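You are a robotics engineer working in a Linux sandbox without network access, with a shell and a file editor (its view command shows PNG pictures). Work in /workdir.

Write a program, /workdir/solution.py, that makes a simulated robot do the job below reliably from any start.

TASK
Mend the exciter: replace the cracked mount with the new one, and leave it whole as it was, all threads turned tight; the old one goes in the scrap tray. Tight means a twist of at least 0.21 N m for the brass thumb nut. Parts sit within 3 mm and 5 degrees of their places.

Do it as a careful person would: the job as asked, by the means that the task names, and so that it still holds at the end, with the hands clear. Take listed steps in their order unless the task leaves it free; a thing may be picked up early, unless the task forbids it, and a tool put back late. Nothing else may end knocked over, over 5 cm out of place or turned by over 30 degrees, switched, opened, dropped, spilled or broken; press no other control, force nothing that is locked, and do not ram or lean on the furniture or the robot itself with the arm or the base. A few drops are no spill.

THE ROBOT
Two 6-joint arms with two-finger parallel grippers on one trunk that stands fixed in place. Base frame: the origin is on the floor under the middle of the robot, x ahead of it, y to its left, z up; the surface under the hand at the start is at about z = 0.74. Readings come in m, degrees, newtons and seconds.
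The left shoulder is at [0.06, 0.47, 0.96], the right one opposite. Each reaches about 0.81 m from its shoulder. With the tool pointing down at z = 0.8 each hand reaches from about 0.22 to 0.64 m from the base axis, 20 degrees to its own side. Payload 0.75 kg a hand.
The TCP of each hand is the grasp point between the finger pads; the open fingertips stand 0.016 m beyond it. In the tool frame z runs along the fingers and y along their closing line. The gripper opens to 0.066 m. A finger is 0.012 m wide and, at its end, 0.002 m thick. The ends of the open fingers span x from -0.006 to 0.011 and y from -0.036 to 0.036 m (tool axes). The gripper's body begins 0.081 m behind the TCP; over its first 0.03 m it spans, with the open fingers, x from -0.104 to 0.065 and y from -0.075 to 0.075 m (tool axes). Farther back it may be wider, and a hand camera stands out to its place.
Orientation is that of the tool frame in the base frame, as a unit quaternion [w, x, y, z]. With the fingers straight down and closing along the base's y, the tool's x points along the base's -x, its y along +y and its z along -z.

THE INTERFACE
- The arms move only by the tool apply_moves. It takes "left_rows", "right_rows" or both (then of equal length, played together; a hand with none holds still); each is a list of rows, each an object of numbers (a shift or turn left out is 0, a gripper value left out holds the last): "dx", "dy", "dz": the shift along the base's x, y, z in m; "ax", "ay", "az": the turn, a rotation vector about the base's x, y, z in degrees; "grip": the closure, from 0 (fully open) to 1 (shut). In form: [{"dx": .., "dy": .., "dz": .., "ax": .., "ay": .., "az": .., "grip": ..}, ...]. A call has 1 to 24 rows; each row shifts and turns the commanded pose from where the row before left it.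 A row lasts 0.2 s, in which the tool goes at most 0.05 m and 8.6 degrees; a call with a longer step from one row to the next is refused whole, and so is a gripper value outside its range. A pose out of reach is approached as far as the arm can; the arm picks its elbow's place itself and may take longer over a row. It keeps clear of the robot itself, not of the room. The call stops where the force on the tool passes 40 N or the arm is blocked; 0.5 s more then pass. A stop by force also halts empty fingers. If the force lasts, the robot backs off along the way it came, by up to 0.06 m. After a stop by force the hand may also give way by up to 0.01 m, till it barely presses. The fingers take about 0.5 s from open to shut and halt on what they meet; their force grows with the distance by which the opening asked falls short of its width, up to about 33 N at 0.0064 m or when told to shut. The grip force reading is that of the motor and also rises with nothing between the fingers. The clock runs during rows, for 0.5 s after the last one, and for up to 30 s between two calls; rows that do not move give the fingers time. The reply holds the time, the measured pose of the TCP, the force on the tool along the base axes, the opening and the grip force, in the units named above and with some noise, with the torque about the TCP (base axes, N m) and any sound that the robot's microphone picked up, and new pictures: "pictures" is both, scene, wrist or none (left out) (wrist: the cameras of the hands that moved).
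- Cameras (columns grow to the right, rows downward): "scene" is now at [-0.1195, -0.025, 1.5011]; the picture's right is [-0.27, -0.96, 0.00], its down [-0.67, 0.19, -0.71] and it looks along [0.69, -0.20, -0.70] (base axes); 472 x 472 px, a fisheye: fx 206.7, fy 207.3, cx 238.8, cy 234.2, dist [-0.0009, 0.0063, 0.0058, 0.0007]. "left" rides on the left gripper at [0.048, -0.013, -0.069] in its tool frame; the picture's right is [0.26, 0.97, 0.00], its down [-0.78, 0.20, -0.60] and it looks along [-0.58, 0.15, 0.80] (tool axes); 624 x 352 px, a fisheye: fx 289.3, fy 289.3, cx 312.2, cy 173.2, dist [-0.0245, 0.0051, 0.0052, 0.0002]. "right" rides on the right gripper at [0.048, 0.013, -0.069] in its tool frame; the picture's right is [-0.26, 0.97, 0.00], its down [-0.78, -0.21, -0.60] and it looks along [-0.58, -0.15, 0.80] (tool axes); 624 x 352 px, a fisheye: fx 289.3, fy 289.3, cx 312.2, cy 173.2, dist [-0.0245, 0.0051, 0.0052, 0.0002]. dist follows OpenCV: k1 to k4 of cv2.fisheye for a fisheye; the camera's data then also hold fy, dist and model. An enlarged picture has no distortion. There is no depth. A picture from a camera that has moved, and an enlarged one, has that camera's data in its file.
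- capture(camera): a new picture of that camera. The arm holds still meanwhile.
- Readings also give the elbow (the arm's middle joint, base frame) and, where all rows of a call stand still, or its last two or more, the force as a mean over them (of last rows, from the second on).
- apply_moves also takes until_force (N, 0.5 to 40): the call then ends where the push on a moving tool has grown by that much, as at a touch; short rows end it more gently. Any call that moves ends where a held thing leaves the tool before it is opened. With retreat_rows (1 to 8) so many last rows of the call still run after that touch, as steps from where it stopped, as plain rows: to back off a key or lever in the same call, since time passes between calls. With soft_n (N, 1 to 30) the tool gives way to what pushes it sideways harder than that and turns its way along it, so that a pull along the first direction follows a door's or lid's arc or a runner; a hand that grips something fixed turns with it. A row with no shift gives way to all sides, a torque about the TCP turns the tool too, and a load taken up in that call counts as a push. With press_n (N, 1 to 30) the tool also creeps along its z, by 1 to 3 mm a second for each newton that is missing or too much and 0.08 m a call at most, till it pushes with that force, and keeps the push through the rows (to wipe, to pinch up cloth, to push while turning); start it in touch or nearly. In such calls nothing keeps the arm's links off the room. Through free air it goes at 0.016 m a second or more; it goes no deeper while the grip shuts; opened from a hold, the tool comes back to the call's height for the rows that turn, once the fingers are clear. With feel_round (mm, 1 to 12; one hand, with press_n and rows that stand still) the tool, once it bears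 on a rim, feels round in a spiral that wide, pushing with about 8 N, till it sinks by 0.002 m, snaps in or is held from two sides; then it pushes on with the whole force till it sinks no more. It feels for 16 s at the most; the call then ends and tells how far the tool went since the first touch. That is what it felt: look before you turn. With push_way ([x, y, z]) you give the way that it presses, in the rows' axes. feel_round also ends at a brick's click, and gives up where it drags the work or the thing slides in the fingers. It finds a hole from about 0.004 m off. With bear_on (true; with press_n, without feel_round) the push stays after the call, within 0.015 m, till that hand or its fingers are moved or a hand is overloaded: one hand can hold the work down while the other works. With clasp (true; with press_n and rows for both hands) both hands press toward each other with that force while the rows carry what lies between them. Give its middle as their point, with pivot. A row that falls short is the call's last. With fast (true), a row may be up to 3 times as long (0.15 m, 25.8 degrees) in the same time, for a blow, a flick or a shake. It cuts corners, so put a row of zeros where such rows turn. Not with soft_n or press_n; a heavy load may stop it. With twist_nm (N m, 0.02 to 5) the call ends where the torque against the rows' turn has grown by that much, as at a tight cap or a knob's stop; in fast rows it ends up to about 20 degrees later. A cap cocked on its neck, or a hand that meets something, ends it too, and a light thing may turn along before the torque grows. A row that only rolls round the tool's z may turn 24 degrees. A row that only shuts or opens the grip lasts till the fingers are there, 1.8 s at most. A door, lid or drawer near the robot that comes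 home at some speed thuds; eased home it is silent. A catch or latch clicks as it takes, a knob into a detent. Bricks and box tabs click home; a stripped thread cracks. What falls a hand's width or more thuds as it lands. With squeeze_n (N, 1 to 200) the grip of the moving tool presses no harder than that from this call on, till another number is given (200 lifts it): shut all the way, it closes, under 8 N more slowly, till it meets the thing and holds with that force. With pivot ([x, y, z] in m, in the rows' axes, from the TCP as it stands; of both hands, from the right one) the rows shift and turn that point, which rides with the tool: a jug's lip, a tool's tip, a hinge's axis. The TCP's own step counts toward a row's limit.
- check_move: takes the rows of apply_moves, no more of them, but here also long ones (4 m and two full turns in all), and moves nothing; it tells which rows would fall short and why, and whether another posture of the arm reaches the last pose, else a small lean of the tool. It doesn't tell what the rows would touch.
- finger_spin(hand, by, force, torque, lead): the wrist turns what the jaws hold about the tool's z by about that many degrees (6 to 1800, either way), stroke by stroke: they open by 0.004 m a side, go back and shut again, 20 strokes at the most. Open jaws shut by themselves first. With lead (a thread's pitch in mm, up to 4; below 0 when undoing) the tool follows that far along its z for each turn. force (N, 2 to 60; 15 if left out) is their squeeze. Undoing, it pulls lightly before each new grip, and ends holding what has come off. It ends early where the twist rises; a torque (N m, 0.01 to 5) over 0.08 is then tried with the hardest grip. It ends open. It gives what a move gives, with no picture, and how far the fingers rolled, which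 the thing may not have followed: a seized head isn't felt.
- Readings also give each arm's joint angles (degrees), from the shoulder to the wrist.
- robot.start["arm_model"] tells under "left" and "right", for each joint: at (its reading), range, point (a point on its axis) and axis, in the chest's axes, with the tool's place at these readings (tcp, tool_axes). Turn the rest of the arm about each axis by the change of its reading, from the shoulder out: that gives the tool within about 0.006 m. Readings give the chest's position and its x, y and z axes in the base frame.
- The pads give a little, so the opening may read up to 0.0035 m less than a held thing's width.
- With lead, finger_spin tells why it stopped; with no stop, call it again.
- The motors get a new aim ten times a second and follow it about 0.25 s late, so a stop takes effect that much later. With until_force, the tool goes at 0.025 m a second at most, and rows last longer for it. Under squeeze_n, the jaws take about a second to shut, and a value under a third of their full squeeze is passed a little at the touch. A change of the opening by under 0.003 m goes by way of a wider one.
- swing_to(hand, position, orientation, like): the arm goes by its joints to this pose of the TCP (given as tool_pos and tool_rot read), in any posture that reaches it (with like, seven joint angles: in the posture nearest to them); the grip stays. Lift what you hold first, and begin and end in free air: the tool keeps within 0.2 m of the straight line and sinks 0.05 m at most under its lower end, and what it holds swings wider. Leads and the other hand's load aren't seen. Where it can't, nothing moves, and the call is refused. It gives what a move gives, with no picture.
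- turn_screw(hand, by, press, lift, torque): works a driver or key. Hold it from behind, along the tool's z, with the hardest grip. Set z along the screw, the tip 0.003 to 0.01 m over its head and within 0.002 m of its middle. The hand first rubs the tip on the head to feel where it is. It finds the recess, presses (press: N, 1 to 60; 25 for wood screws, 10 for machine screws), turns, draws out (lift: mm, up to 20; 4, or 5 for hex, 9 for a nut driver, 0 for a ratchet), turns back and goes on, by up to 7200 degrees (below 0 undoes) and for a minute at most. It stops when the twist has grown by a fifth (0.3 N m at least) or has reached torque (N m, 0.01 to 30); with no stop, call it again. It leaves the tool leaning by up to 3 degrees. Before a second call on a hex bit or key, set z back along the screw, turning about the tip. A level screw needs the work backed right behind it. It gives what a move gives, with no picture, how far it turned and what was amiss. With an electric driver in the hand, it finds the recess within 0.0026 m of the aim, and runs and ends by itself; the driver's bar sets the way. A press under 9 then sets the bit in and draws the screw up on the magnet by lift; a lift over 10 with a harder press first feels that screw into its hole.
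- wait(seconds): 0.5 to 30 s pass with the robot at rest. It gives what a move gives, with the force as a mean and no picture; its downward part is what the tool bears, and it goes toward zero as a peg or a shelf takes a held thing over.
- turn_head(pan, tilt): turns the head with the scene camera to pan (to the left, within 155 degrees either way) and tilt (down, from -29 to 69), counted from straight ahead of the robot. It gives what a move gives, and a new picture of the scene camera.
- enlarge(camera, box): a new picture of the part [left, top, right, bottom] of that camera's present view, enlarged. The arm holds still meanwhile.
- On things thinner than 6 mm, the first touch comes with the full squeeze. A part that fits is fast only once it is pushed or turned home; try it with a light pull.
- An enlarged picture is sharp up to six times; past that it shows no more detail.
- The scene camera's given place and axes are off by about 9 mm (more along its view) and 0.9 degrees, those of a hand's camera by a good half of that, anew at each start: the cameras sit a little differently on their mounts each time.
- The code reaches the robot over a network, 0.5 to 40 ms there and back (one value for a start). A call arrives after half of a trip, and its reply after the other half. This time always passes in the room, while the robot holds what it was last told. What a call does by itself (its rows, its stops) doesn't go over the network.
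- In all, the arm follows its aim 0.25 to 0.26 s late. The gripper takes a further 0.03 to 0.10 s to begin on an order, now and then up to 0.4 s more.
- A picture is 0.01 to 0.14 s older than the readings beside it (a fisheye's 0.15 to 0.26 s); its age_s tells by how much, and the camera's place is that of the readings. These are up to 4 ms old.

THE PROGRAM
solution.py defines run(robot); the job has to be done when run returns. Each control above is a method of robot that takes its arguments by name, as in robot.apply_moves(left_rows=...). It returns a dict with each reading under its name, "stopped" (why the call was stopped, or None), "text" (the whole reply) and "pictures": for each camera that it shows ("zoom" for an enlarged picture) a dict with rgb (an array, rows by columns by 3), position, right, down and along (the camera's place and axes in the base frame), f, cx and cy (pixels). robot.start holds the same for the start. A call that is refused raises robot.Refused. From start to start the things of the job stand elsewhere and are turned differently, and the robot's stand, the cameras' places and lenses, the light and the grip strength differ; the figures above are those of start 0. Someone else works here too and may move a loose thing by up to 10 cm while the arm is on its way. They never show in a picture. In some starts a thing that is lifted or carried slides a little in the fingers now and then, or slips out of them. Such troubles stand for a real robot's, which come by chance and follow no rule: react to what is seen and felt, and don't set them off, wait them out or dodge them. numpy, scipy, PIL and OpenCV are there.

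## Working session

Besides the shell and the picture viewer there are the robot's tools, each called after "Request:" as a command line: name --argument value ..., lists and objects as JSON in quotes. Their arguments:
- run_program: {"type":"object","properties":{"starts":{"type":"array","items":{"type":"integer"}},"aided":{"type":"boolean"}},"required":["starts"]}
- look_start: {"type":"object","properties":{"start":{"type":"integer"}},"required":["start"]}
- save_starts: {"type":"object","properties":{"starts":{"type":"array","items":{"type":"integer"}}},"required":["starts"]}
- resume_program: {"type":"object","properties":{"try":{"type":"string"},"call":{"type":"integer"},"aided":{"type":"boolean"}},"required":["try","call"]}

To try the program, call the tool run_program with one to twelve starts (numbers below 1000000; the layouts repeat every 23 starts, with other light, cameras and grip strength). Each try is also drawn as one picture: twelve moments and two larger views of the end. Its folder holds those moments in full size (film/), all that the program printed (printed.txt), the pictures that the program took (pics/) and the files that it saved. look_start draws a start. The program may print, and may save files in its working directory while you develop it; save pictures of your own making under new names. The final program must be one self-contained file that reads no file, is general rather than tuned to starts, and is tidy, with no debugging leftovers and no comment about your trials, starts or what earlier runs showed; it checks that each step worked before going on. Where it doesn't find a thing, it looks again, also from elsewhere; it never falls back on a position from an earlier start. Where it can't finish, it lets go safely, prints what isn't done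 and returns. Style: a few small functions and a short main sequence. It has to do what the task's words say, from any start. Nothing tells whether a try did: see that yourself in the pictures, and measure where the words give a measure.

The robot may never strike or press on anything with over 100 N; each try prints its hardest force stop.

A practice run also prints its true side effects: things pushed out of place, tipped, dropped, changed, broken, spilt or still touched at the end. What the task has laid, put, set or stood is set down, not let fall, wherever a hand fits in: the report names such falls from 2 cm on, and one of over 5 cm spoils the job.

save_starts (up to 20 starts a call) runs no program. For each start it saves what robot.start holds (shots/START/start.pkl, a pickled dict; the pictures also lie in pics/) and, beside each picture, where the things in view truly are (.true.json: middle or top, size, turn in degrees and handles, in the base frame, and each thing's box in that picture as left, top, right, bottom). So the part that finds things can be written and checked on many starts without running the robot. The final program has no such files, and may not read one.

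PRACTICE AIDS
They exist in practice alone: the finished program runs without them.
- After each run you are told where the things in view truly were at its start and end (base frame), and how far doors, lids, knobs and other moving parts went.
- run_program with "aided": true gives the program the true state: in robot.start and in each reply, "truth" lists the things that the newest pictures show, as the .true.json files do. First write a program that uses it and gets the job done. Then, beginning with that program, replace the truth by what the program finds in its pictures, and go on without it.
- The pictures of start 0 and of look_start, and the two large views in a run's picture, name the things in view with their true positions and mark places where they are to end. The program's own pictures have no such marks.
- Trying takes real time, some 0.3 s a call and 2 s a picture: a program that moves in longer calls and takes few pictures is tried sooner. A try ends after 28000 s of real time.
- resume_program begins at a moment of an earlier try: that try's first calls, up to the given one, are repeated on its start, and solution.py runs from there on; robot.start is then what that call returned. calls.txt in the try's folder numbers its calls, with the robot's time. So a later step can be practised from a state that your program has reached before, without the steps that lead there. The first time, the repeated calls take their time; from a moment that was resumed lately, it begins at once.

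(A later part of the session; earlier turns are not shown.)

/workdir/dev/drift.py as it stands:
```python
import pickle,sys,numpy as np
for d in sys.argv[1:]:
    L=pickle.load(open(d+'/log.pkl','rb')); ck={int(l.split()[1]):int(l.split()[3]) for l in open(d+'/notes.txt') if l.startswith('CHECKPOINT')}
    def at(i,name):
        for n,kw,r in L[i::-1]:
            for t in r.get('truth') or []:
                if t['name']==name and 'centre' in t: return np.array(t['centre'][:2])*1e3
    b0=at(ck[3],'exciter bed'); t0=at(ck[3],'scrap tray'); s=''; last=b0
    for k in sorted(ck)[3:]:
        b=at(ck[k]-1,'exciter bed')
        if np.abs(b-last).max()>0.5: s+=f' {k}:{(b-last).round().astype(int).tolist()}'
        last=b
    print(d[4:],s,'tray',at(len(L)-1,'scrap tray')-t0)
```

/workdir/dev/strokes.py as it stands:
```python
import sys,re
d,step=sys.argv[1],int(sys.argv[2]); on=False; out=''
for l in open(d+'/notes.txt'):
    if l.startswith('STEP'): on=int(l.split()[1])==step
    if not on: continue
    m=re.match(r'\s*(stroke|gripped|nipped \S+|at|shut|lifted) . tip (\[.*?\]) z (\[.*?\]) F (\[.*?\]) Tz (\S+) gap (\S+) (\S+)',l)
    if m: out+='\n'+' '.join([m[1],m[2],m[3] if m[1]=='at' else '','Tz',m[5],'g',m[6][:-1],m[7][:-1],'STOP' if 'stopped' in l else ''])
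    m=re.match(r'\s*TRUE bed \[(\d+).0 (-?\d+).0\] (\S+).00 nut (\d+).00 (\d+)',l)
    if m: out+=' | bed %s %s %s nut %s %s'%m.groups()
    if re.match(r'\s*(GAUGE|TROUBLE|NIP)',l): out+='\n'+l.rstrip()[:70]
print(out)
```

```bash
cd /workdir/dev; cat p5_scene.py
```

```text
# ---------------------------------------------------------------- what lies where

BOARD_TOP = 0.752
FLAT = np.array([0.003, 0.003, 0.0003, 0.05, 0.05, 1])
HELD = np.array([0.002, 0.002, 0.002, 3, 3, 1])
UPRIGHT = np.array([0.0004, 0.0004, 0.002, 0.3, 0.3, 0.1])
LOOSE = np.array([0.004, 0.004, 0.004, 6, 6, 3])
CLEAR = 0.11
FAIR, SURE = 0.25, 0.4


def grid(centre, reach, step):
    xs, ys = (np.arange(-r, r + 1e-6, step) for r in reach)
    return np.array([(centre[0] + x, centre[1] + y, 0) for x in xs for y in ys])


def attitudes(part):
    """The ways in which a thing may have come to rest on the level z = 0."""
    if part.kind not in ROUND:
        return [pose(axes=turn([0, 0, heading])) for heading in range(-90, 90, 2)]
    tilts = [(0, 0), *[(25, heading) for heading in range(0, 360, 45)]]
    tilts += [(90, heading) for heading in range(0, 360 if part.kind == "nut" else 180, 15)]
    tilts += [(180, 0)] * (part.kind == "nut")
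    frames = [pose(axes=turn([0, 0, heading]) @ turn([0, tilt, 0])) for tilt, heading in tilts]
    return [landed(part, frame, np.zeros(3)) for frame in frames]


def fallen(part, frame):
    return part.kind in ROUND and tilt_of(frame) > 45


def foot(part, frame):
    """The point under a part's middle, as low as the part reaches."""
    return np.r_[carry(frame, [0, 0, ROUND.get(part.kind, 0) / 2])[:2], part.corners(frame)[:, 2].min()]


def landed(part, frame, point):
    """The frame, shifted so that the part rests on a point."""
    return pose(point - foot(part, frame)) @ frame


def settled(part, frame, point):
    """How a part comes to lie on a point when it is let go as the frame is tilted: on its foot, side or head."""
    tilt = 90 * np.searchsorted([50, 110], tilt_of(frame))
    heading = heading_of(frame[:2, 2 if tilt else 0])
    return landed(part, pose(axes=turn([0, 0, heading]) @ turn([0, tilt, 0])), point)


def blueness(view, points):
    pixels = view.project(carry(inv(view.pose), points))
    return -np.median(view.sample(view.lab, pixels[None])[..., 2])


def side_blueness(view, mount):
    facing = heading_of(view.pose[:3, 3] - mount.frame()[:3, 3])
    side = [turn([0, 0, facing + a]) @ [0.018, 0, z] for a in range(-50, 51, 10) for z in (0.004, 0.008, 0.012)]
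    return blueness(view, mount.frame()[:3, 3] + np.array(side))


def levelled(frame, height):
    return pose([*frame[:2, 3], height], turn([0, 0, heading_of(frame[:3, 0])]))


class Scene:
    """The two hands and the things on the bench, in the frame that the exciter's bed had at the start."""

    def __init__(self, robot):
        self.robot, self.head, self.wide = robot, pose((0, 0, -BOARD_TOP)), None
        self.hands = [Hand(robot, side, self.head) for side in STUDS]
        self.board, self.bed = Part("board", pose()), Part("bed", pose())
        self.platform = Part("platform", pose((0, 0, SEATS["platform"])), self.bed)
        self.mounts, self.bushes, self.nuts = (
            [Part(f"{side} {kind}", pose((0, y, SEATS[kind])), self.bed) for side, y in STUDS.items()]
            for kind in ("mount", "bush", "nut"))
        self.studs, self.tray, self.spare = Part("studs", pose(), self.bed), Part("tray", None), Part("new mount", None)
        self.parts = [self.board, self.bed, self.studs, self.platform, *self.mounts, *self.bushes, *self.nuts]
        self.missing, self.cracked = {}, None

    def lose(self, part, view=None):
        """Note that a part has to be sought, first in this picture. Gives the trouble to raise."""
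        self.missing[part] = view
        return Trouble(f"the {part.name} is not where it was")

    def on_bed(self, point):
        return carry(self.bed.frame(), point)

    def studs_for(self, part):
        return [0] if part is self.platform else list(STUDS.values()) if part.kind in ROUND else []

    def stud_under(self, part):
        """Where across the bed a part sits on the studs, or None."""
        *across, height = carry(inv(self.bed.frame()), part.frame()[:3, 3])
        seats = [y for y in self.studs_for(part) if norm(np.subtract(across, [0, y])) < 0.012]
        return seats[0] if seats and height < STUD_TOP - 0.002 else None

    def others(self, *parts):
        return [p for p in self.parts if p not in parts and p.on not in parts]

    def group(self, part, *unsure):
        """The shapes of a part and of what it carries, with their places on it."""
        riders = [(SHAPES[p.kind], p.place) for p in self.parts if p.on is part and p not in unsure]
        return [(SHAPES[part.kind], pose()), *riders]

    def held(self, hand):
        return next((part for part in self.parts if part.on is hand), None)

    def hands_for(self, part):
        return [part.on] if isinstance(part.on, Hand) else self.hands

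    def nearest(self, point):
        """The hand to use at a point: a busy one, or else the nearer one."""
        return min(self.hands, key=lambda hand: (not self.held(hand), hand.distance(point)))

    def ground(self, points, part):
        """The points, set down on whatever lies under them."""
        points = points * [1, 1, 0]
        heights, under = np.full(len(points), -0.012), self.others(part, self.studs)
        for level in (0, 0.004, *SEATS.values()):
            heights[np.min([p.distance(points + [0, 0, level - 0.001]) for p in under], 0) < 0] = level
        return points + heights[:, None] * [0, 0, 1]

    def vacant(self, points, part):
        """Those of the points, set down, where nothing else stands."""
        points, others = self.ground(points, part), self.others(part, self.studs)
        return points[np.min([p.distance(points + [0, 0, 0.008]) for p in others], 0) > 0.005]

    def travel(self, hand, goal):
        """Go to a pose over the top of everything. A wide turn leads through the arm's own bearing."""
        part = self.held(hand)
        floor = CLEAR + (TIP[2] if part is None else hand.frame()[2, 3] - part.frame()[2, 3])
        if hand.frame()[2, 3] < floor - 0.01:
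            hand.lift(floor - hand.frame()[2, 3])
        hand.sync()
        above = raised(goal, floor - goal[2, 3])
        if norm(offset(goal, hand.frame())[3:]) > 110 and part is not self.platform:
            middle = (hand.frame() + above)[:3, 3] / 2
            hand.move(tool_at(middle, hand.bearing(middle), 15))
        if goal[2, 3] < floor - 0.005:
            hand.move(above)
        hand.move(goal)

    def clear(self, busy=None):
        """Move the empty hands, but for a busy one, out of the way and out of the head's view."""
        for hand in self.hands:
            side = np.sign(STUDS[hand.side])
            rest = hand.base @ tool_at([0.3, 0.4 * side, 1.0], -10 * side, 0)
            if hand is not busy and not self.held(hand) and norm(offset(rest, hand.frame())[:3]) > 0.03:
                hand.lift(max(0.03, 0.15 - hand.frame()[2, 3]))
                hand.move(rest, pace=0.04)

    def look(self, hand, *unsure, pushed=False):
        """A picture from a hand, placed by the things whose places are known. The bed may have been pushed."""
        view, unsure = hand.picture(), [p for p in self.parts if p in unsure or isinstance(p.on, Hand)]
        if pushed:
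            self.locate(view, self.bed, FLAT, *unsure)
        return hand.register(view, [p.thing() for p in self.others(*unsure)], [p.thing() for p in unsure])

    def look_down(self, hand, point, *unsure):
        """A picture of a point from high above it, or from as near as the hand reaches."""
        bearing = hand.bearing(point)
        reach = np.clip(hand.distance(point) - 0.08, 0.3, 0.54)
        self.travel(hand, tool_at(hand.shoulder() * [1, 1, 0] + turn([0, 0, bearing]) @ [reach, 0, 0.16], bearing, 10))
        return self.look(hand, *unsure)

    def use(self, hand):
        """Make room for a hand, which gets its bearings when it is first used."""
        self.clear(hand)
        if hand.camera is None:
            hand.calibrate()
            for x, y in ((0, 0), (0, 0.08), (0, -0.08), (-0.06, 0), (0.06, 0)):
                if self.look_down(hand, self.on_bed([x, y, 0])).share > 0.5:
                    return hand
            raise Trouble(f"the {hand.side} hand's camera does not show the exciter")
        return hand

    def locate(self, view, part, spread=None, *unsure):
        """Bring a part's place up to date from a picture, unless it is hidden. False if it is not there.

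        A small part in the shade shows few edges; these do if they lie just where it was.
        """
        if spread is None:
            spread = HELD if isinstance(part.on, Hand) else FLAT if tilt_of(part.frame()) < 5 else LOOSE
        screens = [*view.screens, *[p.thing() for p in [*self.others(part), *unsure]]]
        seen, whole = (len(view.contour([part.thing()], hiding)[0]) for hiding in (screens, []))
        if part.on is None and seen < (70 if part is self.bed else 0.35 * whole):
            note('  hidden', part.name, seen, whole)  # DBG
            return True
        enough, unmoved = 0.45 if part is self.bed or isinstance(part.on, Hand) else 0.57, False
        for width in (1, 2.5):
            frame, _, share = view.fit(self.group(part, *unsure), part.frame(), spread * width, screens)
            note('  locate', part.name, offset(frame, part.frame()) * MM, '->', frame[:3, 3] * 1e3, share)  # DBG
            if share > (0.35 if part.faint else enough):
                part.set(frame, part.on)
                part.faint &= share < 0.65
                return True
            unmoved |= share > enough - 0.18 and norm(offset(frame, part.frame())[:3]) < 0.001
        return unmoved and part.kind in ROUND

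    def watch(self, hand, *parts):
        """Look with a hand's camera and make sure that these parts are about where they were."""
        view = self.look(hand, *[part for part in parts if part is not self.bed])
        for part in parts:
            if not self.locate(view, part):
                shot(self, view, 'lost')  # DBG
                raise self.lose(part, view)
        shot(self, view, parts[-1].kind)  # DBG
        return view

    def zoom(self, centre, reach):
        """An enlarged picture of a patch of the bench from the head."""
        corners = [(centre[0] + x, centre[1] + y, z) for x in (-reach[0], reach[0]) for y in (-reach[1], reach[1])
                   for z in (0, 0.05)]
        pixels = self.wide.project(carry(inv(self.head @ self.wide.pose), corners))
        pixels = pixels.clip(0, np.array(self.wide.rgb.shape[1::-1]) - 1).astype(int)
        picture = self.robot.enlarge(camera="scene", box=[*pixels.min(0).tolist(), *pixels.max(0).tolist()])
        view = View(picture["pictures"]["zoom"])
        view.pose = self.head @ view.pose
        return view

    def survey(self, centre, reach, *unsure):
        """An enlarged picture, placed by the things whose places are known."""
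        view = self.zoom(centre, reach)
        frame, _, share = view.fit([p.thing() for p in self.others(*unsure)], pose(), [0.002] * 3 + [0.2] * 3)
        if share > 0.5:
            view.pose = inv(frame) @ view.pose
        return view

    def find_exciter(self):
        """Find the exciter on its board, and count all places from its bed."""
        self.clear()
        for pan in (0, 25, -25):
            self.wide = View(self.robot.turn_head(pan=pan, tilt=50)["pictures"]["scene"])
            centre = turn([0, 0, pan]) @ [0.52, 0, 0]
            view = self.zoom(centre, (0.2, 0.48))
            field, shifts = view.unexplained([], 2), grid((0, 0), (0.2, 0.4), 0.007)
            frames = [pose(centre, turn([0, 0, heading])) for heading in range(-90, 90, 10)]
            frame = max((view.scan(field, self.group(self.bed), f, shifts) for f in frames), key=first)[1]
            frame, _, share = view.fit([p.thing() for p in self.parts], frame, [0.008, 0.008, 0.01, 1, 1, 4])
            note('exciter', frame[:3, 3] * 1e3, share)  # DBG
            if share > 0.6:
                eye = view.pose[:3, 3]
                level = pose(eye, turn(np.degrees(np.cross(frame[:3, 2], [0, 0, 1])))) @ pose(-eye) @ frame
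                for hand in self.hands:
                    hand.base = inv(level) @ self.head
                self.head = inv(frame) @ self.head
                return
        self.wide = None
        raise Trouble("the exciter is not to be seen")

    def guesses(self, view, part, centre, reach):
        """Scored frames for a part in a patch of a picture: the best at the likeliest spots, and on each stud."""
        known, scale = [p.thing() for p in self.others(part)], view.focal[0] / norm(view.pose[:3, 3] - centre)
        coarse, fine = (view.unexplained(known + view.screens, max(scale * blur, 0.8)) for blur in (0.002, 0.0006))
        places = self.vacant(grid(centre, reach, 0.003), part)
        group, frames, nearby = self.group(part), attitudes(part), grid((0, 0), (0.012, 0.012), 0.001)
        scores = np.max([view.scores(coarse, group, pose(centre) @ f, places - centre) for f in frames[::3]], 0)
        loose, stacked = [], []
        for _ in range(4):
            spot = places[scores.argmax()]
            scores[norm(places - spot, axis=1) < 0.02] = 0
            loose += [view.scan(fine, group, pose(spot) @ frame, nearby) for frame in frames]
        for seat in self.vacant(self.on_bed(np.outer(self.studs_for(part), [0, 1, 0])), part):
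            shifts = np.vstack([nearby / 3 + [0, 0, z] for z in np.arange(0, STUD_TOP + 0.002 - seat[2], 0.002)])
            stacked.append(view.scan(fine, group, pose(seat, self.bed.frame()[:3, :3]), shifts))
        return sorted(loose, key=first)[-6:] + stacked

    def seek(self, view, part, centre, reach):
        """The match for a part that explains most edges in a patch of a picture: how good it is, and its frame."""
        known, group, matches = [p.thing() for p in self.others(part)] + view.screens, self.group(part), []
        for score, guess in self.guesses(view, part, centre, reach):
            frame, _, share = view.fit(group, guess, LOOSE / 2, known)
            if not 8 < tilt_of(frame) < 172:
                level = self.ground(foot(part, frame)[None], part)[0]
                flat = levelled(frame, frame[2, 3]) @ pose(axes=turn([180 * (tilt_of(frame) > 90), 0, 0]))
                if abs(foot(part, flat)[2] - level[2]) < 0.005:
                    flat = landed(part, flat, level)
                frame, _, share = view.fit(group, flat, FLAT, known)
            things = [(solids, frame @ place) for solids, place in group]
            seen, whole = (len(view.contour(things, screens)[0]) for screens in (known, []))
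            note('  seek', part.name, score, share, frame[:3, 3] * 1e3, tilt_of(frame), heading_of(frame[:2, 2]), seen, whole)  # DBG
            matches.append((score * share * seen, score * share * seen / (whole + 1), frame))
        return max(matches, key=first)[1:]

    def way_up(self, view, part, frame):
        """A bush is the same at both ends. The new mount has its grey face on top."""
        if part.kind not in ("bush", "mount"):
            return frame
        ends = [frame, frame @ pose((0, 0, ROUND[part.kind]), turn([180, 0, 0]))]
        sight = view.pose[:3, 3] - frame[:3, 3]
        far, near = sorted(ends, key=lambda end: end[:3, 2] @ sight)
        if part is self.spare and near[:3, 2] @ sight > 0.25 * norm(sight):
            ring = [turn([0, 0, angle]) @ [0.011, 0, ROUND["mount"]] for angle in range(0, 360, 15)]
            note('  face', blueness(view, carry(near, ring)))  # DBG
            return far if blueness(view, carry(near, ring)) > 14 else near
        return min(ends, key=tilt_of)

    def views(self, part):
        """Pictures in which to seek a part: round its last place and all over the board, from the head and a hand."""
        patches = [np.array([x, y, 0]) for x, y in ((0, 0.24), (0, -0.24), (0, 0), (-0.2, 0.15), (-0.2, -0.15))]
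        if part.place is not None:
            patches.insert(0, part.frame()[:3, 3] * [1, 1, 0])
        if self.missing.get(part):
            yield self.missing[part], patches[0], (0.04, 0.04)
        for centre in patches:
            self.clear()
            yield self.survey(centre, (0.19, 0.17), part), centre, (0.17, 0.15)
        around = grid(patches[0], (0.05, 0.06), 0.1)
        for centre in [patches[0], *around, *grid((0.03, 0), (0.06, 0.24), 0.12)]:
            yield self.look_down(self.use(self.nearest(centre)), centre, part), centre, (0.08, 0.1)

    def find(self, part):
        """Seek a part until it shows, with a second look from a hand where the match is only fair.

        One that has fallen over, or turns up where it was lost, only shows faintly there.
        """
        for view, centre, reach in self.views(part):
            match, frame = self.seek(view, part, centre, reach)
            if FAIR < match < SURE:
                shot(self, view, 'fair')  # DBG
                centre = frame[:3, 3] * [1, 1, 0]
                view = self.look_down(self.use(self.nearest(centre)), centre, part)
                match, frame = self.seek(view, part, centre, (0.07, 0.07))
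            if match > FAIR:
                again = part.place is not None and norm(offset(frame, part.frame())[:2]) < 0.008
                part.faint = again or fallen(part, frame)
                frame = self.way_up(view, part, frame)
                part.set(frame, None)
                if self.stud_under(part) is not None:
                    part.place, part.on = pose((0, self.stud_under(part), frame[2, 3])), self.bed
                self.parts += [part] * (part not in self.parts)
                self.missing.pop(part, None)
                shot(self, view, 'found')  # DBG
                return
            shot(self, view, 'sought')  # DBG
        raise Trouble(f"the {part.name} is not to be seen")

    def check(self, part):
        """See from the head whether a large thing has been moved."""
        centre = part.frame()[:3, 3] * [1, 1, 0]
        self.clear()
        match, frame = self.seek(self.survey(centre, (0.17, 0.24), part), part, centre, (0.11, 0.11))
        note('check', part.name, match, offset(frame, part.frame()) * MM)  # DBG
        if match > SURE:
            part.set(frame, None)

    def find_cracked(self):
        """Find the one of the two mounts whose rubber is not the sound blue, with the head or else with a hand."""
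        middle = self.on_bed([0, 0, 0])
        self.clear()
        for hand in (None, self.nearest(middle)):
            view = self.look_down(self.use(hand), middle) if hand else self.survey(middle, (0.08, 0.14))
            blues = [side_blueness(view, mount) for mount in self.mounts]
            note('blue', np.array(blues)); shot(self, view, 'mounts')  # DBG
            if np.ptp(blues) > 15:
                self.cracked = self.mounts[np.argmin(blues)]
                return
        raise Trouble("the cracked mount cannot be told from the sound one")
```

```bash
cd /workdir/runs; for s in 255 271 272 261; do echo "== $s"; python ../dev/drift.py 052_start$s; done; python ../dev/strokes.py 052_start255 16 | cut -c1-150 | tail -50
```

```text
== 255
start255  4:[13, 9] 6:[3, -1] 8:[-1, 0] 11:[2, 0] 12:[1, -2] 16:[12, 32] tray [4. 2.]
== 271
start271  4:[9, 6] 5:[0, -1] 6:[3, 0] 10:[-1, 0] 12:[1, -1] 14:[1, 0] 16:[2, 0] tray [3. 1.]
== 272
start272  6:[9, -6] 8:[0, 1] 12:[0, -1] 16:[4, 0] tray [3. 1.]
== 261
start261  4:[0, 1] 6:[3, -1] 14:[1, 0] 16:[9, 1] tray [2. 2.]
at [81.4 -188.3 5.2] [13.3 7.2] Tz 0.04 g 44.3 0.1 
shut [81.1 -187.9 4.9]  Tz 0.05 g 28.8 32.5 
lifted [80.8 -187.3 114.3]  Tz -0.03 g 28.8 33.5 
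  GAUGE right nut 6.74
at [23.1 -69.8 72.7] [10.0 8.5] Tz 0.06 g 43.9 0.0 
stroke [13.0 -71.0 68.7]  Tz 0.13 g 28.3 11.0  | bed 511 -5 -86 nut 828 15
stroke [12.9 -70.9 68.4]  Tz 0.15 g 28.2 10.7  | bed 511 -5 -86 nut 827 283
stroke [12.7 -70.8 68.5]  Tz 0.07 g 28.1 11.0  | bed 511 -5 -86 nut 827 193
stroke [12.6 -70.9 68.9]  Tz 0.11 g 28.3 11.1  | bed 511 -5 -86 nut 827 103
stroke [13.7 -71.2 69.5]  Tz 0.11 g 28.0 11.5  | bed 511 -5 -86 nut 826 13
  GAUGE right nut 5.53
stroke [13.7 -71.3 68.9]  Tz 0.11 g 28.1 11.2  | bed 511 -5 -86 nut 826 283
stroke [13.5 -71.2 69.1]  Tz 0.08 g 28.5 12.3  | bed 511 -5 -86 nut 826 192
stroke [12.9 -71.2 68.8]  Tz 0.14 g 28.5 11.9  | bed 511 -5 -86 nut 825 103
stroke [13.9 -71.4 70.3]  Tz 0.04 g 28.5 11.3  | bed 511 -5 -86 nut 825 12
stroke [13.8 -71.2 69.5]  Tz 0.10 g 28.3 12.4  | bed 511 -5 -86 nut 825 282
  GAUGE right nut 3.65
stroke [13.9 -71.9 70.0]  Tz 0.01 g 28.4 12.0  | bed 511 -5 -86 nut 824 194
stroke [14.5 -71.7 69.2]  Tz 0.07 g 28.3 11.7  | bed 511 -5 -86 nut 824 101
stroke [14.0 -71.5 68.5]  Tz 0.11 g 28.5 11.7  | bed 511 -5 -86 nut 824 12
stroke [13.0 -71.6 68.6]  Tz 0.07 g 28.1 11.1  | bed 511 -5 -86 nut 824 282
stroke [12.9 -71.6 67.7]  Tz 0.11 g 28.6 12.1  | bed 511 -5 -86 nut 823 193
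  GAUGE right nut 2.48
stroke [15.3 -72.1 69.2]  Tz 0.05 g 28.5 11.7  | bed 511 -5 -86 nut 823 102
stroke [16.3 -72.1 70.0]  Tz 0.10 g 28.1 12.8  | bed 511 -5 -86 nut 823 10
stroke [14.1 -72.3 69.7]  Tz 0.10 g 28.6 11.6  | bed 511 -5 -86 nut 822 283
stroke [16.4 -72.6 72.0]  Tz 0.10 g 27.7 10.2  | bed 511 -5 -86 nut 822 191
stroke [15.1 -72.0 68.5]  Tz 0.13 g 28.2 12.0  | bed 512 -5 -86 nut 822 103
  GAUGE right nut 1.00
stroke [14.5 -72.1 68.1]  Tz 0.07 g 28.5 12.0  | bed 512 -5 -86 nut 821 13
stroke [13.5 -72.3 68.5]  Tz 0.08 g 28.5 11.6  | bed 512 -5 -86 nut 821 283
stroke [14.5 -72.5 69.3]  Tz 0.05 g 28.1 11.2  | bed 512 -5 -86 nut 821 191
stroke [14.0 -72.6 68.6]  Tz 0.07 g 28.3 11.8  | bed 512 -5 -86 nut 820 104
stroke [7.4 -69.4 66.5]  Tz -0.08 g 7.7 1.5 STOP | bed 516 -5 -85 nut 820 83
  GAUGE right nut -0.50
gripped [34.0 -77.1 67.4]  Tz -0.04 g 0.1 26.3  | bed 526 1 -80 nut 820 84
NIP 0
stroke [23.9 -75.1 69.4]  Tz 0.01 g 0.3 0.0  | bed 519 7 -82 nut 820 84
stroke [26.3 -76.0 65.2]  Tz 0.03 g 0.2 19.2  | bed 522 27 -80 nut 820 84
stroke [24.4 -72.6 63.6]  Tz 0.06 g 0.0 0.1  | bed 522 27 -80 nut 820 84
stroke [26.8 -74.5 68.2]  Tz 0.01 g 0.0 19.5  | bed 523 27 -80 nut 820 84
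stroke [25.7 -74.8 67.1]  Tz 0.01 g 0.2 19.8  | bed 523 27 -80 nut 820 84
  GAUGE right nut -0.19
gripped [42.5 -35.5 68.7]  Tz 0.06 g 28.3 33.3  | bed 523 27 -80 nut 820 84
nipped 0.13 [42.5 -35.8 68.6]  Tz 0.19 g 28.3 33.2  | bed 523 27 -80 nut 820 80
nipped 0.19 [42.2 -36.1 68.8]  Tz 0.23 g 28.3 33.0  | bed 523 27 -80 nut 820 75
nipped 0.29 [42.3 -36.4 68.7]  Tz 0.37 g 28.3 33.1  | bed 523 27 -80 nut 820 70
nipped 0.42 [42.2 -36.4 68.5]  Tz 0.42 g 28.3 33.5  | bed 523 27 -80 nut 820 67
NIP 0.42
  GAUGE right nut -0.47
```

```bash
cd /workdir/runs; python ../dev/strokes.py 052_start271 4 | cut -c1-150 | head -70; echo ======;  python ../dev/strokes.py 052_start261 16 | cut -c1-150 | tail -40
```

```text
at [-0.4 -78.4 66.7] [7.0 6.6] Tz 0.00 g 44.3 0.1 
stroke [-1.2 -79.4 66.7]  Tz -0.04 g 27.4 33.0  | bed 492 24 -90 nut 821 45
stroke [-1.1 -79.9 68.3]  Tz -0.03 g 29.9 10.0  | bed 492 24 -90 nut 821 146
stroke [-0.5 -79.3 69.0]  Tz -0.02 g 28.2 11.2  | bed 492 24 -90 nut 821 251
stroke [-0.6 -78.5 69.4]  Tz -0.08 g 28.0 10.0  | bed 492 24 -90 nut 822 341
stroke [-0.4 -80.3 67.4]  Tz -0.05 g 28.0 11.6  | bed 492 24 -90 nut 822 70
stroke [-0.6 -78.9 69.6]  Tz -0.01 g 28.2 10.9  | bed 492 24 -90 nut 822 162
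  GAUGE right nut 2.04
stroke [-0.4 -80.0 68.3]  Tz -0.02 g 28.2 11.0  | bed 492 24 -90 nut 822 249
stroke [0.0 -79.0 70.0]  Tz -0.07 g 28.2 10.7  | bed 492 24 -90 nut 823 341
stroke [-0.3 -79.7 69.6]  Tz -0.06 g 28.2 11.4  | bed 492 24 -90 nut 823 71
stroke [-0.2 -80.2 68.8]  Tz -0.05 g 28.3 10.4  | bed 492 24 -90 nut 823 160
stroke [-0.2 -79.7 69.2]  Tz -0.05 g 28.2 10.8  | bed 492 24 -90 nut 824 251
  GAUGE right nut 3.26
stroke [-0.5 -78.5 71.8]  Tz -0.05 g 28.1 9.9  | bed 492 24 -90 nut 824 340
stroke [-0.4 -79.8 71.8]  Tz -0.05 g 28.4 11.9  | bed 492 24 -90 nut 824 69
stroke [-0.1 -80.2 69.4]  Tz -0.07 g 28.0 11.2  | bed 492 24 -90 nut 825 160
stroke [0.3 -80.5 68.1]  Tz -0.06 g 27.9 10.3  | bed 492 24 -90 nut 825 250
stroke [-0.0 -80.0 69.4]  Tz -0.03 g 28.3 11.1  | bed 492 24 -90 nut 825 341
  GAUGE right nut 5.08
stroke [-0.1 -80.6 69.1]  Tz -0.05 g 27.9 11.0  | bed 492 24 -90 nut 826 70
stroke [-0.4 -77.2 74.0]  Tz -0.02 g 28.3 10.4  | bed 492 24 -90 nut 826 160
stroke [-0.5 -77.8 73.4]  Tz -0.03 g 28.0 11.0  | bed 492 24 -90 nut 826 250
stroke [-0.6 -77.8 74.6]  Tz -0.03 g 27.9 11.4  | bed 492 24 -90 nut 827 340
stroke [-0.3 -78.4 72.9]  Tz -0.03 g 28.2 10.2  | bed 492 24 -90 nut 827 70
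  GAUGE right nut 6.80
stroke [-0.2 -78.1 74.7]  Tz -0.08 g 27.9 11.0  | bed 492 24 -90 nut 827 160
stroke [-0.2 -78.7 73.1]  Tz -0.07 g 28.2 11.5  | bed 492 24 -90 nut 827 250
stroke [-0.2 -78.4 71.2]  Tz -0.06 g 28.0 10.2  | bed 492 24 -90 nut 828 341
stroke [-0.4 -77.3 72.5]  Tz -0.03 g 27.3 8.6  | bed 492 24 -90 nut 830 71
stroke [0.1 -78.1 74.0]  Tz -0.01 g 27.2 9.9  | bed 492 24 -90 nut 833 161
  GAUGE right nut 7.99
stroke [-0.1 -77.3 73.9]  Tz -0.02 g 28.6 9.1  | bed 492 24 -90 nut 828 162
stroke [7.8 -91.4 70.0]  Tz -0.05 g 19.0 7.3  | bed 496 27 -88 nut 828 162
stroke [-0.0 -84.0 72.7]  Tz 0.01 g 15.3 4.9 STOP | bed 501 29 -86 nut 828 154
  GAUGE right nut 7.71
at [14.6 -71.6 73.5] [10.9 10.3] Tz -0.02 g 44.3 0.0 
shut [13.6 -73.0 71.7]  Tz -0.08 g 29.2 6.0 
TROUBLE take_off the right hand was stopped in row 7 (right hand): the
at [13.5 -72.5 67.5] [9.4 8.7] Tz -0.01 g 44.0 0.0 
stroke [13.2 -74.4 67.7]  Tz -0.58 g 28.4 33.1  | bed 501 29 -85 nut 828 161
stroke [14.4 -70.9 70.2]  Tz 0.01 g 28.6 8.8  | bed 501 29 -85 nut 829 252
stroke [15.0 -74.8 65.2]  Tz -0.03 g 25.7 9.5  | bed 501 29 -85 nut 830 336
stroke [14.4 -74.5 66.7]  Tz -0.04 g 26.7 9.2  | bed 501 29 -85 nut 830 66
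stroke [14.7 -75.3 65.6]  Tz -0.06 g 25.4 8.9  | bed 501 29 -85 nut 830 156
stroke [15.2 -75.4 65.2]  Tz -0.01 g 25.4 9.4  | bed 501 29 -85 nut 830 245
  GAUGE right nut 7.65
stroke [14.1 -72.6 73.1]  Tz -0.04 g 27.5 9.8  | bed 501 29 -85 nut 829 334
stroke [13.6 -71.4 74.4]  Tz 0.01 g 27.7 9.7  | bed 501 29 -85 nut 829 65
stroke [14.1 -73.0 72.9]  Tz 0.00 g 27.5 8.7  | bed 501 29 -85 nut 829 156
stroke [13.6 -71.5 75.3]  Tz -0.03 g 27.8 8.9  | bed 501 30 -85 nut 829 246
stroke [13.6 -69.3 75.8]  Tz -0.01 g 27.9 9.6  | bed 501 30 -85 nut 829 334
  GAUGE right nut 7.47
at [14.6 -70.9 74.2] [11.6 11.2] Tz 0.03 g 43.6 0.1 
shut [15.1 -70.8 74.4]  Tz -0.04 g 30.2 7.8 
lifted [15.3 -70.9 117.2]  Tz -0.02 g 28.8 32.4 
======
at [80.8 -209.7 6.4] [12.7 7.0] Tz 0.01 g 44.4 0.1 
shut [80.7 -209.7 6.4]  Tz 0.01 g 28.2 32.8 
lifted [80.9 -210.5 116.1]  Tz 0.02 g 28.2 32.7 
  GAUGE right nut 7.20
at [2.7 -79.3 72.0] [9.1 8.8] Tz -0.03 g 44.3 0.1 
stroke [4.2 -78.5 70.4]  Tz 0.05 g 28.1 10.7  | bed 496 24 -91 nut 828 200
stroke [-0.1 -78.7 68.8]  Tz 0.10 g 28.0 10.7  | bed 496 24 -91 nut 827 111
stroke [4.0 -78.6 69.8]  Tz -0.01 g 27.9 10.5  | bed 497 24 -91 nut 827 20
stroke [2.5 -78.8 70.2]  Tz 0.04 g 28.2 10.8  | bed 497 24 -91 nut 827 289
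stroke [4.1 -78.6 70.0]  Tz -0.05 g 28.2 11.2  | bed 497 24 -91 nut 826 199
  GAUGE right nut 6.51
stroke [3.2 -78.6 72.6]  Tz 0.08 g 28.0 11.0  | bed 497 24 -91 nut 826 110
stroke [6.0 -78.5 71.3]  Tz 0.09 g 28.0 11.4  | bed 498 25 -91 nut 826 20
stroke [5.2 -78.3 69.8]  Tz 0.06 g 28.5 11.8  | bed 498 25 -91 nut 825 289
stroke [4.9 -78.2 70.1]  Tz 0.07 g 28.4 11.3  | bed 498 25 -91 nut 825 199
stroke [6.0 -78.4 73.6]  Tz 0.04 g 28.4 11.5  | bed 499 25 -90 nut 825 109
  GAUGE right nut 5.10
stroke [5.9 -78.0 67.7]  Tz 0.06 g 28.0 11.8  | bed 499 25 -90 nut 824 19
stroke [7.4 -78.0 68.7]  Tz -0.01 g 28.4 10.7  | bed 499 25 -90 nut 824 289
stroke [6.9 -77.9 68.3]  Tz 0.03 g 28.2 11.5  | bed 499 25 -90 nut 824 198
stroke [9.2 -78.6 74.2]  Tz 0.07 g 28.7 11.7  | bed 499 25 -90 nut 823 109
stroke [6.1 -78.0 68.6]  Tz 0.02 g 28.4 11.8  | bed 500 25 -90 nut 823 20
  GAUGE right nut 3.59
stroke [10.5 -77.8 69.7]  Tz 0.13 g 28.3 11.7  | bed 501 25 -90 nut 823 289
stroke [12.1 -78.1 71.0]  Tz 0.07 g 28.7 11.2  | bed 501 25 -89 nut 823 198
stroke [8.3 -77.7 69.0]  Tz 0.05 g 28.4 12.7  | bed 501 25 -89 nut 822 109
stroke [11.5 -77.9 69.4]  Tz 0.02 g 28.3 12.4  | bed 502 25 -89 nut 822 19
stroke [11.5 -77.9 70.1]  Tz 0.01 g 28.7 12.1  | bed 502 25 -89 nut 822 287
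  GAUGE right nut 1.78
stroke [12.5 -78.1 69.6]  Tz 0.05 g 28.6 12.4  | bed 502 25 -89 nut 821 198
stroke [13.2 -77.9 69.8]  Tz 0.07 g 28.6 12.2  | bed 503 25 -89 nut 821 107
stroke [15.4 -77.9 70.4]  Tz 0.07 g 28.5 12.3  | bed 504 25 -88 nut 821 17
stroke [13.0 -78.0 71.7]  Tz 0.15 g 28.1 12.1  | bed 504 26 -88 nut 820 289
stroke [13.5 -78.7 68.3]  Tz -0.06 g 29.1 10.2 STOP | bed 504 26 -88 nut 820 279
  GAUGE right nut 0.28
gripped [15.2 -75.9 69.2]  Tz -0.03 g 28.7 33.1  | bed 505 25 -88 nut 820 279
nipped 0.20 [15.4 -76.2 69.1]  Tz 0.25 g 28.8 33.2  | bed 505 25 -88 nut 820 275
nipped 0.34 [15.6 -76.3 69.0]  Tz 0.34 g 28.8 32.9  | bed 505 25 -88 nut 820 271
NIP 0.34
  GAUGE right nut -0.02
```

```bash
cd /workdir/runs; grep -n "GAUGE right nut 1.00" 052_start255/notes.txt; n=$(grep -n "GAUGE right nut 1.00" 052_start255/notes.txt | tail -1 | cut -d: -f1); sed -n "$((n+10)),$((n+45))p" 052_start255/notes.txt | cut -c1-330
```

```text
1350:  GAUGE right nut 1.00
     TRUE bed [512.0 -5.0] -86.00 nut 821.00 191.00
   settle 0 [0.5 -0.2 0.6 -0.7 1.2 0.8]
  stroke r tip [14.0 -72.6 68.6] z [8.8 8.8] F [-5.9 -3.5 -1.4] Tz 0.07 gap 28.30 11.80 q6 48.6 t 1569.5 
     TRUE bed [512.0 -5.0] -86.00 nut 820.00 104.00
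   settle 0 [0.6 0.4 0.6 -0.8 1.0 1.6]
STOPPED stopped in row 14 (right hand): the held thing left the tool; the commanded pose is now the measured one
  stroke r tip [7.4 -69.4 66.5] z [7.9 8.7] F [2.1 1.7 2.7] Tz -0.08 gap 7.70 1.50 q6 49.1 t 1578.9 ['stopped in row 14 (right hand): the held thing left the tool; the commanded pose is now the measured one']
     TRUE bed [516.0 -5.0] -85.00 nut 820.00 83.00
  locate bed [4.9 0.8 0.0 -0.0 -0.0 2.0] -> [22.0 8.1 0.4] 0.71
look right [-0.1 -0.0 0.1 0.1 0.0 -0.0] 0.76
  locate bed [-0.0 0.0 -0.0 -0.0 -0.0 0.0] -> [22.0 8.1 0.4] 0.68
  locate right nut [-0.0 -0.4 -1.5 0.1 -0.1 0.0] -> [31.1 -69.4 61.3] 0.85
  GAUGE right nut -0.50
  shot 139
   mv r - short [-0.1 -0.1 0.3 0.3 -0.6 -0.2] ways [1.0 -1.0] dq [2.9 -5.7] q3 56 sag [-1.8 -0.2 -0.2] fr [1.3 0.3 0.2] miss [0.5 0.6 -0.0 0.4 -0.1 -0.0] 
   settle 0 [0.5 0.6 -0.0 0.4 -0.1 -0.0]
  gripped r tip [34.0 -77.1 67.4] z [5.9 10.6] F [-8.7 -10.3 1.5] Tz -0.04 gap 0.10 26.30 q6 -25.1 t 1587.6 
     TRUE bed [526.0 1.0] -80.00 nut 820.00 84.00
NIP 0
   settle 5 [-2.8 4.2 0.1 1.2 -1.2 0.5]
  stroke r tip [23.9 -75.1 69.4] z [7.5 7.7] F [-1.9 -8.2 0.4] Tz 0.01 gap 0.30 0.00 q6 47.2 t 1604.2 
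     TRUE bed [519.0 7.0] -82.00 nut 820.00 84.00
   settle 1 [-1.5 1.4 -1.0 0.9 -1.0 0.1]
  stroke r tip [26.3 -76.0 65.2] z [8.0 7.9] F [5.1 5.2 0.4] Tz 0.03 gap 0.20 19.20 q6 47.6 t 1612.8 
     TRUE bed [522.0 27.0] -80.00 nut 820.00 84.00
   settle 1 [-1.0 0.3 1.8 0.5 -0.8 0.1]
  stroke r tip [24.4 -72.6 63.6] z [8.1 8.5] F [4.3 3.9 -0.6] Tz 0.06 gap 0.00 0.10 q6 47.8 t 1621.2 
     TRUE bed [522.0 27.0] -80.00 nut 820.00 84.00
   settle 1 [1.2 1.0 2.2 0.9 -1.2 0.1]
  stroke r tip [26.8 -74.5 68.2] z [8.4 8.1] F [4.9 3.3 -0.8] Tz 0.01 gap 0.00 19.50 q6 47.9 t 1629.4 
     TRUE bed [523.0 27.0] -80.00 nut 820.00 84.00
   settle 0 [-0.9 0.1 -1.5 0.6 -0.8 0.7]
  stroke r tip [25.7 -74.8 67.1] z [8.2 8.2] F [-4.1 -3.9 -1.9] Tz 0.01 gap 0.20 19.80 q6 48.0 t 1636.9 
     TRUE bed [523.0 27.0] -80.00 nut 820.00 84.00
  locate bed [7.4 12.6 0.0 -0.0 0.0 1.9] -> [29.4 20.7 0.5] 0.29
  locate bed [9.9 14.0 -0.4 0.0 -0.0 4.2] -> [31.9 22.1 0.0] 0.48
```

```bash
cd /workdir/runs; n=$(grep -n "GAUGE right nut 7.99" 052_start271/notes.txt | head -1 | cut -d: -f1); sed -n "$((n-8)),$((n+45))p" 052_start271/notes.txt | cut -c1-330; python ../dev/strokes.py 052_start272 6 | cut -c1-150 | tail -32
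```

```text
     TRUE bed [492.0 24.0] -90.00 nut 830.00 71.00
   settle 0 [-0.2 0.6 2.4 -0.5 0.7 -1.2]
  stroke r tip [0.1 -78.1 74.0] z [6.5 6.6] F [-6.9 -6.2 -1.3] Tz -0.01 gap 27.20 9.90 q6 -52.1 t 185.2 
     TRUE bed [492.0 24.0] -90.00 nut 833.00 161.00
  locate bed [0.3 0.1 -0.0 0.0 -0.0 -0.1] -> [0.6 0.3 -0.2] 0.69
look right [0.0 -0.0 0.2 0.0 0.1 0.1] 0.73
  locate bed [-0.1 0.0 0.0 0.0 -0.0 0.0] -> [0.5 0.3 -0.2] 0.67
  locate right nut [-0.1 0.1 1.2 0.0 -0.0 -0.0] -> [0.7 -77.5 68.9] 0.87
  GAUGE right nut 7.99
  shot 10
   settle 0 [-0.5 -0.4 0.3 -0.9 0.7 0.1]
  stroke r tip [-0.1 -77.3 73.9] z [6.6 6.9] F [-7.1 -5.7 0.4] Tz -0.02 gap 28.60 9.10 q6 -50.8 t 192.4 
     TRUE bed [492.0 24.0] -90.00 nut 828.00 162.00
   settle 1 [1.4 0.4 1.3 -0.6 0.3 0.5]
  stroke r tip [7.8 -91.4 70.0] z [6.9 5.4] F [4.6 -4.2 1.6] Tz -0.05 gap 19.00 7.30 q6 -50.9 t 198.5 
     TRUE bed [496.0 27.0] -88.00 nut 828.00 162.00
   settle 3 [1.6 -0.7 -0.4 -0.9 0.5 -0.0]
STOPPED stopped in row 6 (right hand): the held thing left the tool; the commanded pose is now the measured one
  stroke r tip [-0.0 -84.0 72.7] z [6.3 5.9] F [-2.8 -2.4 0.9] Tz 0.01 gap 15.30 4.90 q6 2.7 t 205.6 ['stopped in row 6 (right hand): the held thing left the tool; the commanded pose is now the measured one']
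     TRUE bed [501.0 29.0] -86.00 nut 828.00 154.00
  locate bed [8.5 5.3 0.1 0.0 -0.0 4.0] -> [9.1 5.6 -0.2] 0.68
look right [0.1 0.0 -0.1 0.0 -0.0 0.0] 0.73
  locate bed [-0.0 0.0 -0.0 0.0 -0.0 0.0] -> [9.0 5.7 -0.2] 0.65
  locate right nut [-0.1 0.2 -0.3 0.0 -0.0 -0.0] -> [14.6 -71.9 68.6] 0.80
  GAUGE right nut 7.71
  shot 11
SPOT platform 14.83 [80.0 180.0] 60.00
SPOT right nut 12.58 [80.0 -200.0] 0.00
PLAN right nut [80.0 -200.0 0.0] 5.41 ('right', 30, 43, 15, 30, 15, 0)
   mv r - short [0.0 -0.0 -0.2 -0.0 0.2 0.0] ways [-1.0 -1.0] dq [-2.1 -3.0] q3 50 sag [-1.6 -0.3 -0.2] fr [1.3 0.5 0.4] miss [-0.0 0.3 1.2 0.0 0.0 0.0] 
   mv r - short [-0.2 -0.1 -0.1 -0.0 0.3 -0.4] ways [-1.0 1.0] dq [-3.6 5.6] q3 56 sag [-1.6 -0.4 -0.1] fr [1.3 0.5 0.4] miss [1.0 -1.4 1.5 -0.1 -0.0 0.2] 
look right [-0.1 -0.5 -0.1 -0.0 0.1 -0.1] 0.75
  locate bed [-0.1 0.0 0.1 0.0 -0.0 -0.0] -> [9.0 5.7 -0.1] 0.71
  shot 12
   mv r - short [-0.1 0.2 -0.3 0.2 0.4 -0.0] ways [1.0 -1.0] dq [3.4 -1.1] q3 55 sag [-1.6 -0.4 -0.0] fr [1.3 0.5 0.3] miss [0.1 -0.8 -0.7 -0.1 0.3 -0.1] 
look right [-0.4 -0.4 0.3 -0.1 0.1 0.1] 0.77
  locate bed [-0.0 -0.0 0.1 0.0 -0.0 -0.0] -> [9.0 5.7 -0.0] 0.74
  shot 13
   settle 0 [0.0 -1.2 -19.0 -0.2 0.4 -0.2]
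   mv r - short [-0.1 0.1 -0.8 -0.0 0.8 0.0] ways [1.0 1.0] dq [1.3 1.8] q3 56 sag [-1.6 -0.6 0.2] fr [1.3 0.4 0.2] miss [1.1 0.0 3.1 -0.1 0.1 -0.1] 
   settle 4 [0.0 -0.4 0.2 -0.1 0.1 0.1]
at r tip [14.6 -71.6 73.5] z [10.9 10.3] F [-1.0 -1.3 -1.3] Tz -0.02 gap 44.30 0.00 q6 -1.4 t 230.6 
shut r tip [13.6 -73.0 71.7] z [10.7 10.1] F [-1.3 -0.7 -0.1] Tz -0.08 gap 29.20 6.00 q6 -0.8 t 233.3 
STOPPED stopped in row 7 (right hand): the held thing left the tool; the commanded pose is now the measured one
TROUBLE take_off the right hand was stopped in row 7 (right hand): the held thing left the tool; the commanded pose is now the measured one
   mv r S short [-0.0 0.3 -0.2 0.2 0.4 0.1] ways [0.0 -1.0] dq [-0.3 -6.1] q3 47 sag [-1.6 -0.7 0.3] fr [1.3 0.5 0.3] miss [-0.7 -0.4 -1.9 0.7 -0.5 -0.1] 
   mv r S short [-0.1 0.4 0.1 0.1 -0.2 -0.1] ways [0.0 -1.0] dq [-0.4 -5.9] q3 42 sag [-1.6 -0.7 0.2] fr [1.3 0.4 0.2] miss [0.7 -0.4 -5.2 -0.0 0.1 -0.0] 
   mv r - short [-0.1 -0.1 0.4 0.1 -0.3 0.2] ways [-1.0 1.0] dq [-64.8 76.5] q3 119 sag [-1.6 -0.6 0.2] fr [1.3 0.5 0.2] miss [-0.7 -0.4 -1.2 0.1 -0.0 -0.3] 
  seek right nut 0.41 0.58 [22.0 -75.6 64.6] 24.74 134.77 65 69
  seek right nut 0.41 0.49 [22.6 -72.5 64.3] 25.38 179.79 65 69
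  seek right nut 0.43 0.68 [36.5 -77.2 49.1] 25.20 134.90 42 67
  seek right nut 0.44 0.66 [67.2 -76.5 14.7] 0.00 -139.82 35 59
  seek right nut 0.46 0.92 [21.2 -72.8 61.0] 0.00 -171.16 59 64
  seek right nut 0.48 0.71 [36.4 -73.8 46.0] 0.00 155.25 46 63
stroke [1.0 78.1 67.6]  Tz -0.05 g 27.2 8.8  | bed 497 15 -91 nut 827 76
  GAUGE left nut 7.14
stroke [2.2 78.4 73.1]  Tz -0.02 g 27.7 9.9  | bed 497 15 -91 nut 827 167
stroke [2.0 78.0 69.2]  Tz -0.02 g 27.7 8.8  | bed 497 15 -91 nut 827 256
stroke [0.7 77.8 68.5]  Tz -0.02 g 27.3 9.5  | bed 497 15 -91 nut 828 347
stroke [4.0 78.7 73.7]  Tz -0.03 g 27.5 9.3  | bed 497 15 -91 nut 829 77
stroke [4.6 78.3 73.9]  Tz -0.04 g 27.7 9.8  | bed 497 15 -91 nut 829 168
  GAUGE left nut 8.24
stroke [3.0 78.2 70.6]  Tz -0.03 g 27.1 9.7  | bed 497 14 -91 nut 829 258
stroke [3.8 78.1 73.6]  Tz -0.02 g 27.5 9.7  | bed 497 14 -91 nut 829 347
stroke [1.4 77.8 69.6]  Tz -0.04 g 27.6 9.2  | bed 497 14 -91 nut 829 78
stroke [1.7 78.0 70.1]  Tz -0.02 g 27.5 9.3  | bed 497 14 -91 nut 829 168
stroke [1.4 77.9 70.2]  Tz -0.04 g 27.5 8.5  | bed 497 14 -91 nut 829 258
  GAUGE left nut 8.12
at [3.7 78.0 73.9] [11.1 -9.5] Tz -0.01 g 44.1 0.1 
shut [4.5 77.2 76.8]  Tz -0.04 g 30.0 8.0 
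TROUBLE take_off the left hand was stopped in row 9 (left hand): the h
at [3.4 78.1 69.1] [5.5 -4.6] Tz -0.01 g 43.9 0.0 
stroke [-3.4 78.7 64.4]  Tz -0.56 g 25.9 33.2  | bed 499 13 -91 nut 828 287
stroke [-1.6 72.0 67.0]  Tz -0.07 g 23.4 4.5  | bed 503 11 -93 nut 828 287
stroke [3.3 73.4 68.4]  Tz -0.04 g 26.8 8.9  | bed 503 11 -93 nut 829 24
stroke [-7.1 68.9 67.3]  Tz 0.04 g 11.7 4.0 STOP | bed 505 10 -93 nut 828 358
  GAUGE left nut 7.67
stroke [9.4 72.3 68.2]  Tz 0.00 g 27.2 9.0  | bed 504 9 -93 nut 828 348
stroke [12.3 73.0 69.8]  Tz -0.04 g 27.6 9.7  | bed 504 9 -93 nut 829 79
stroke [10.9 72.5 68.2]  Tz -0.02 g 27.0 8.3  | bed 504 9 -93 nut 829 170
stroke [14.4 73.2 71.3]  Tz -0.03 g 27.6 9.8  | bed 504 9 -93 nut 829 261
stroke [11.1 73.0 68.2]  Tz -0.02 g 26.3 9.3  | bed 504 9 -93 nut 830 349
  GAUGE left nut 8.15
at [14.7 72.5 73.9] [12.6 -10.8] Tz -0.05 g 44.5 0.0 
shut [14.8 72.6 73.0]  Tz -0.05 g 29.4 6.6 
lifted [14.4 72.1 113.0]  Tz 0.00 g 28.1 31.8 
```

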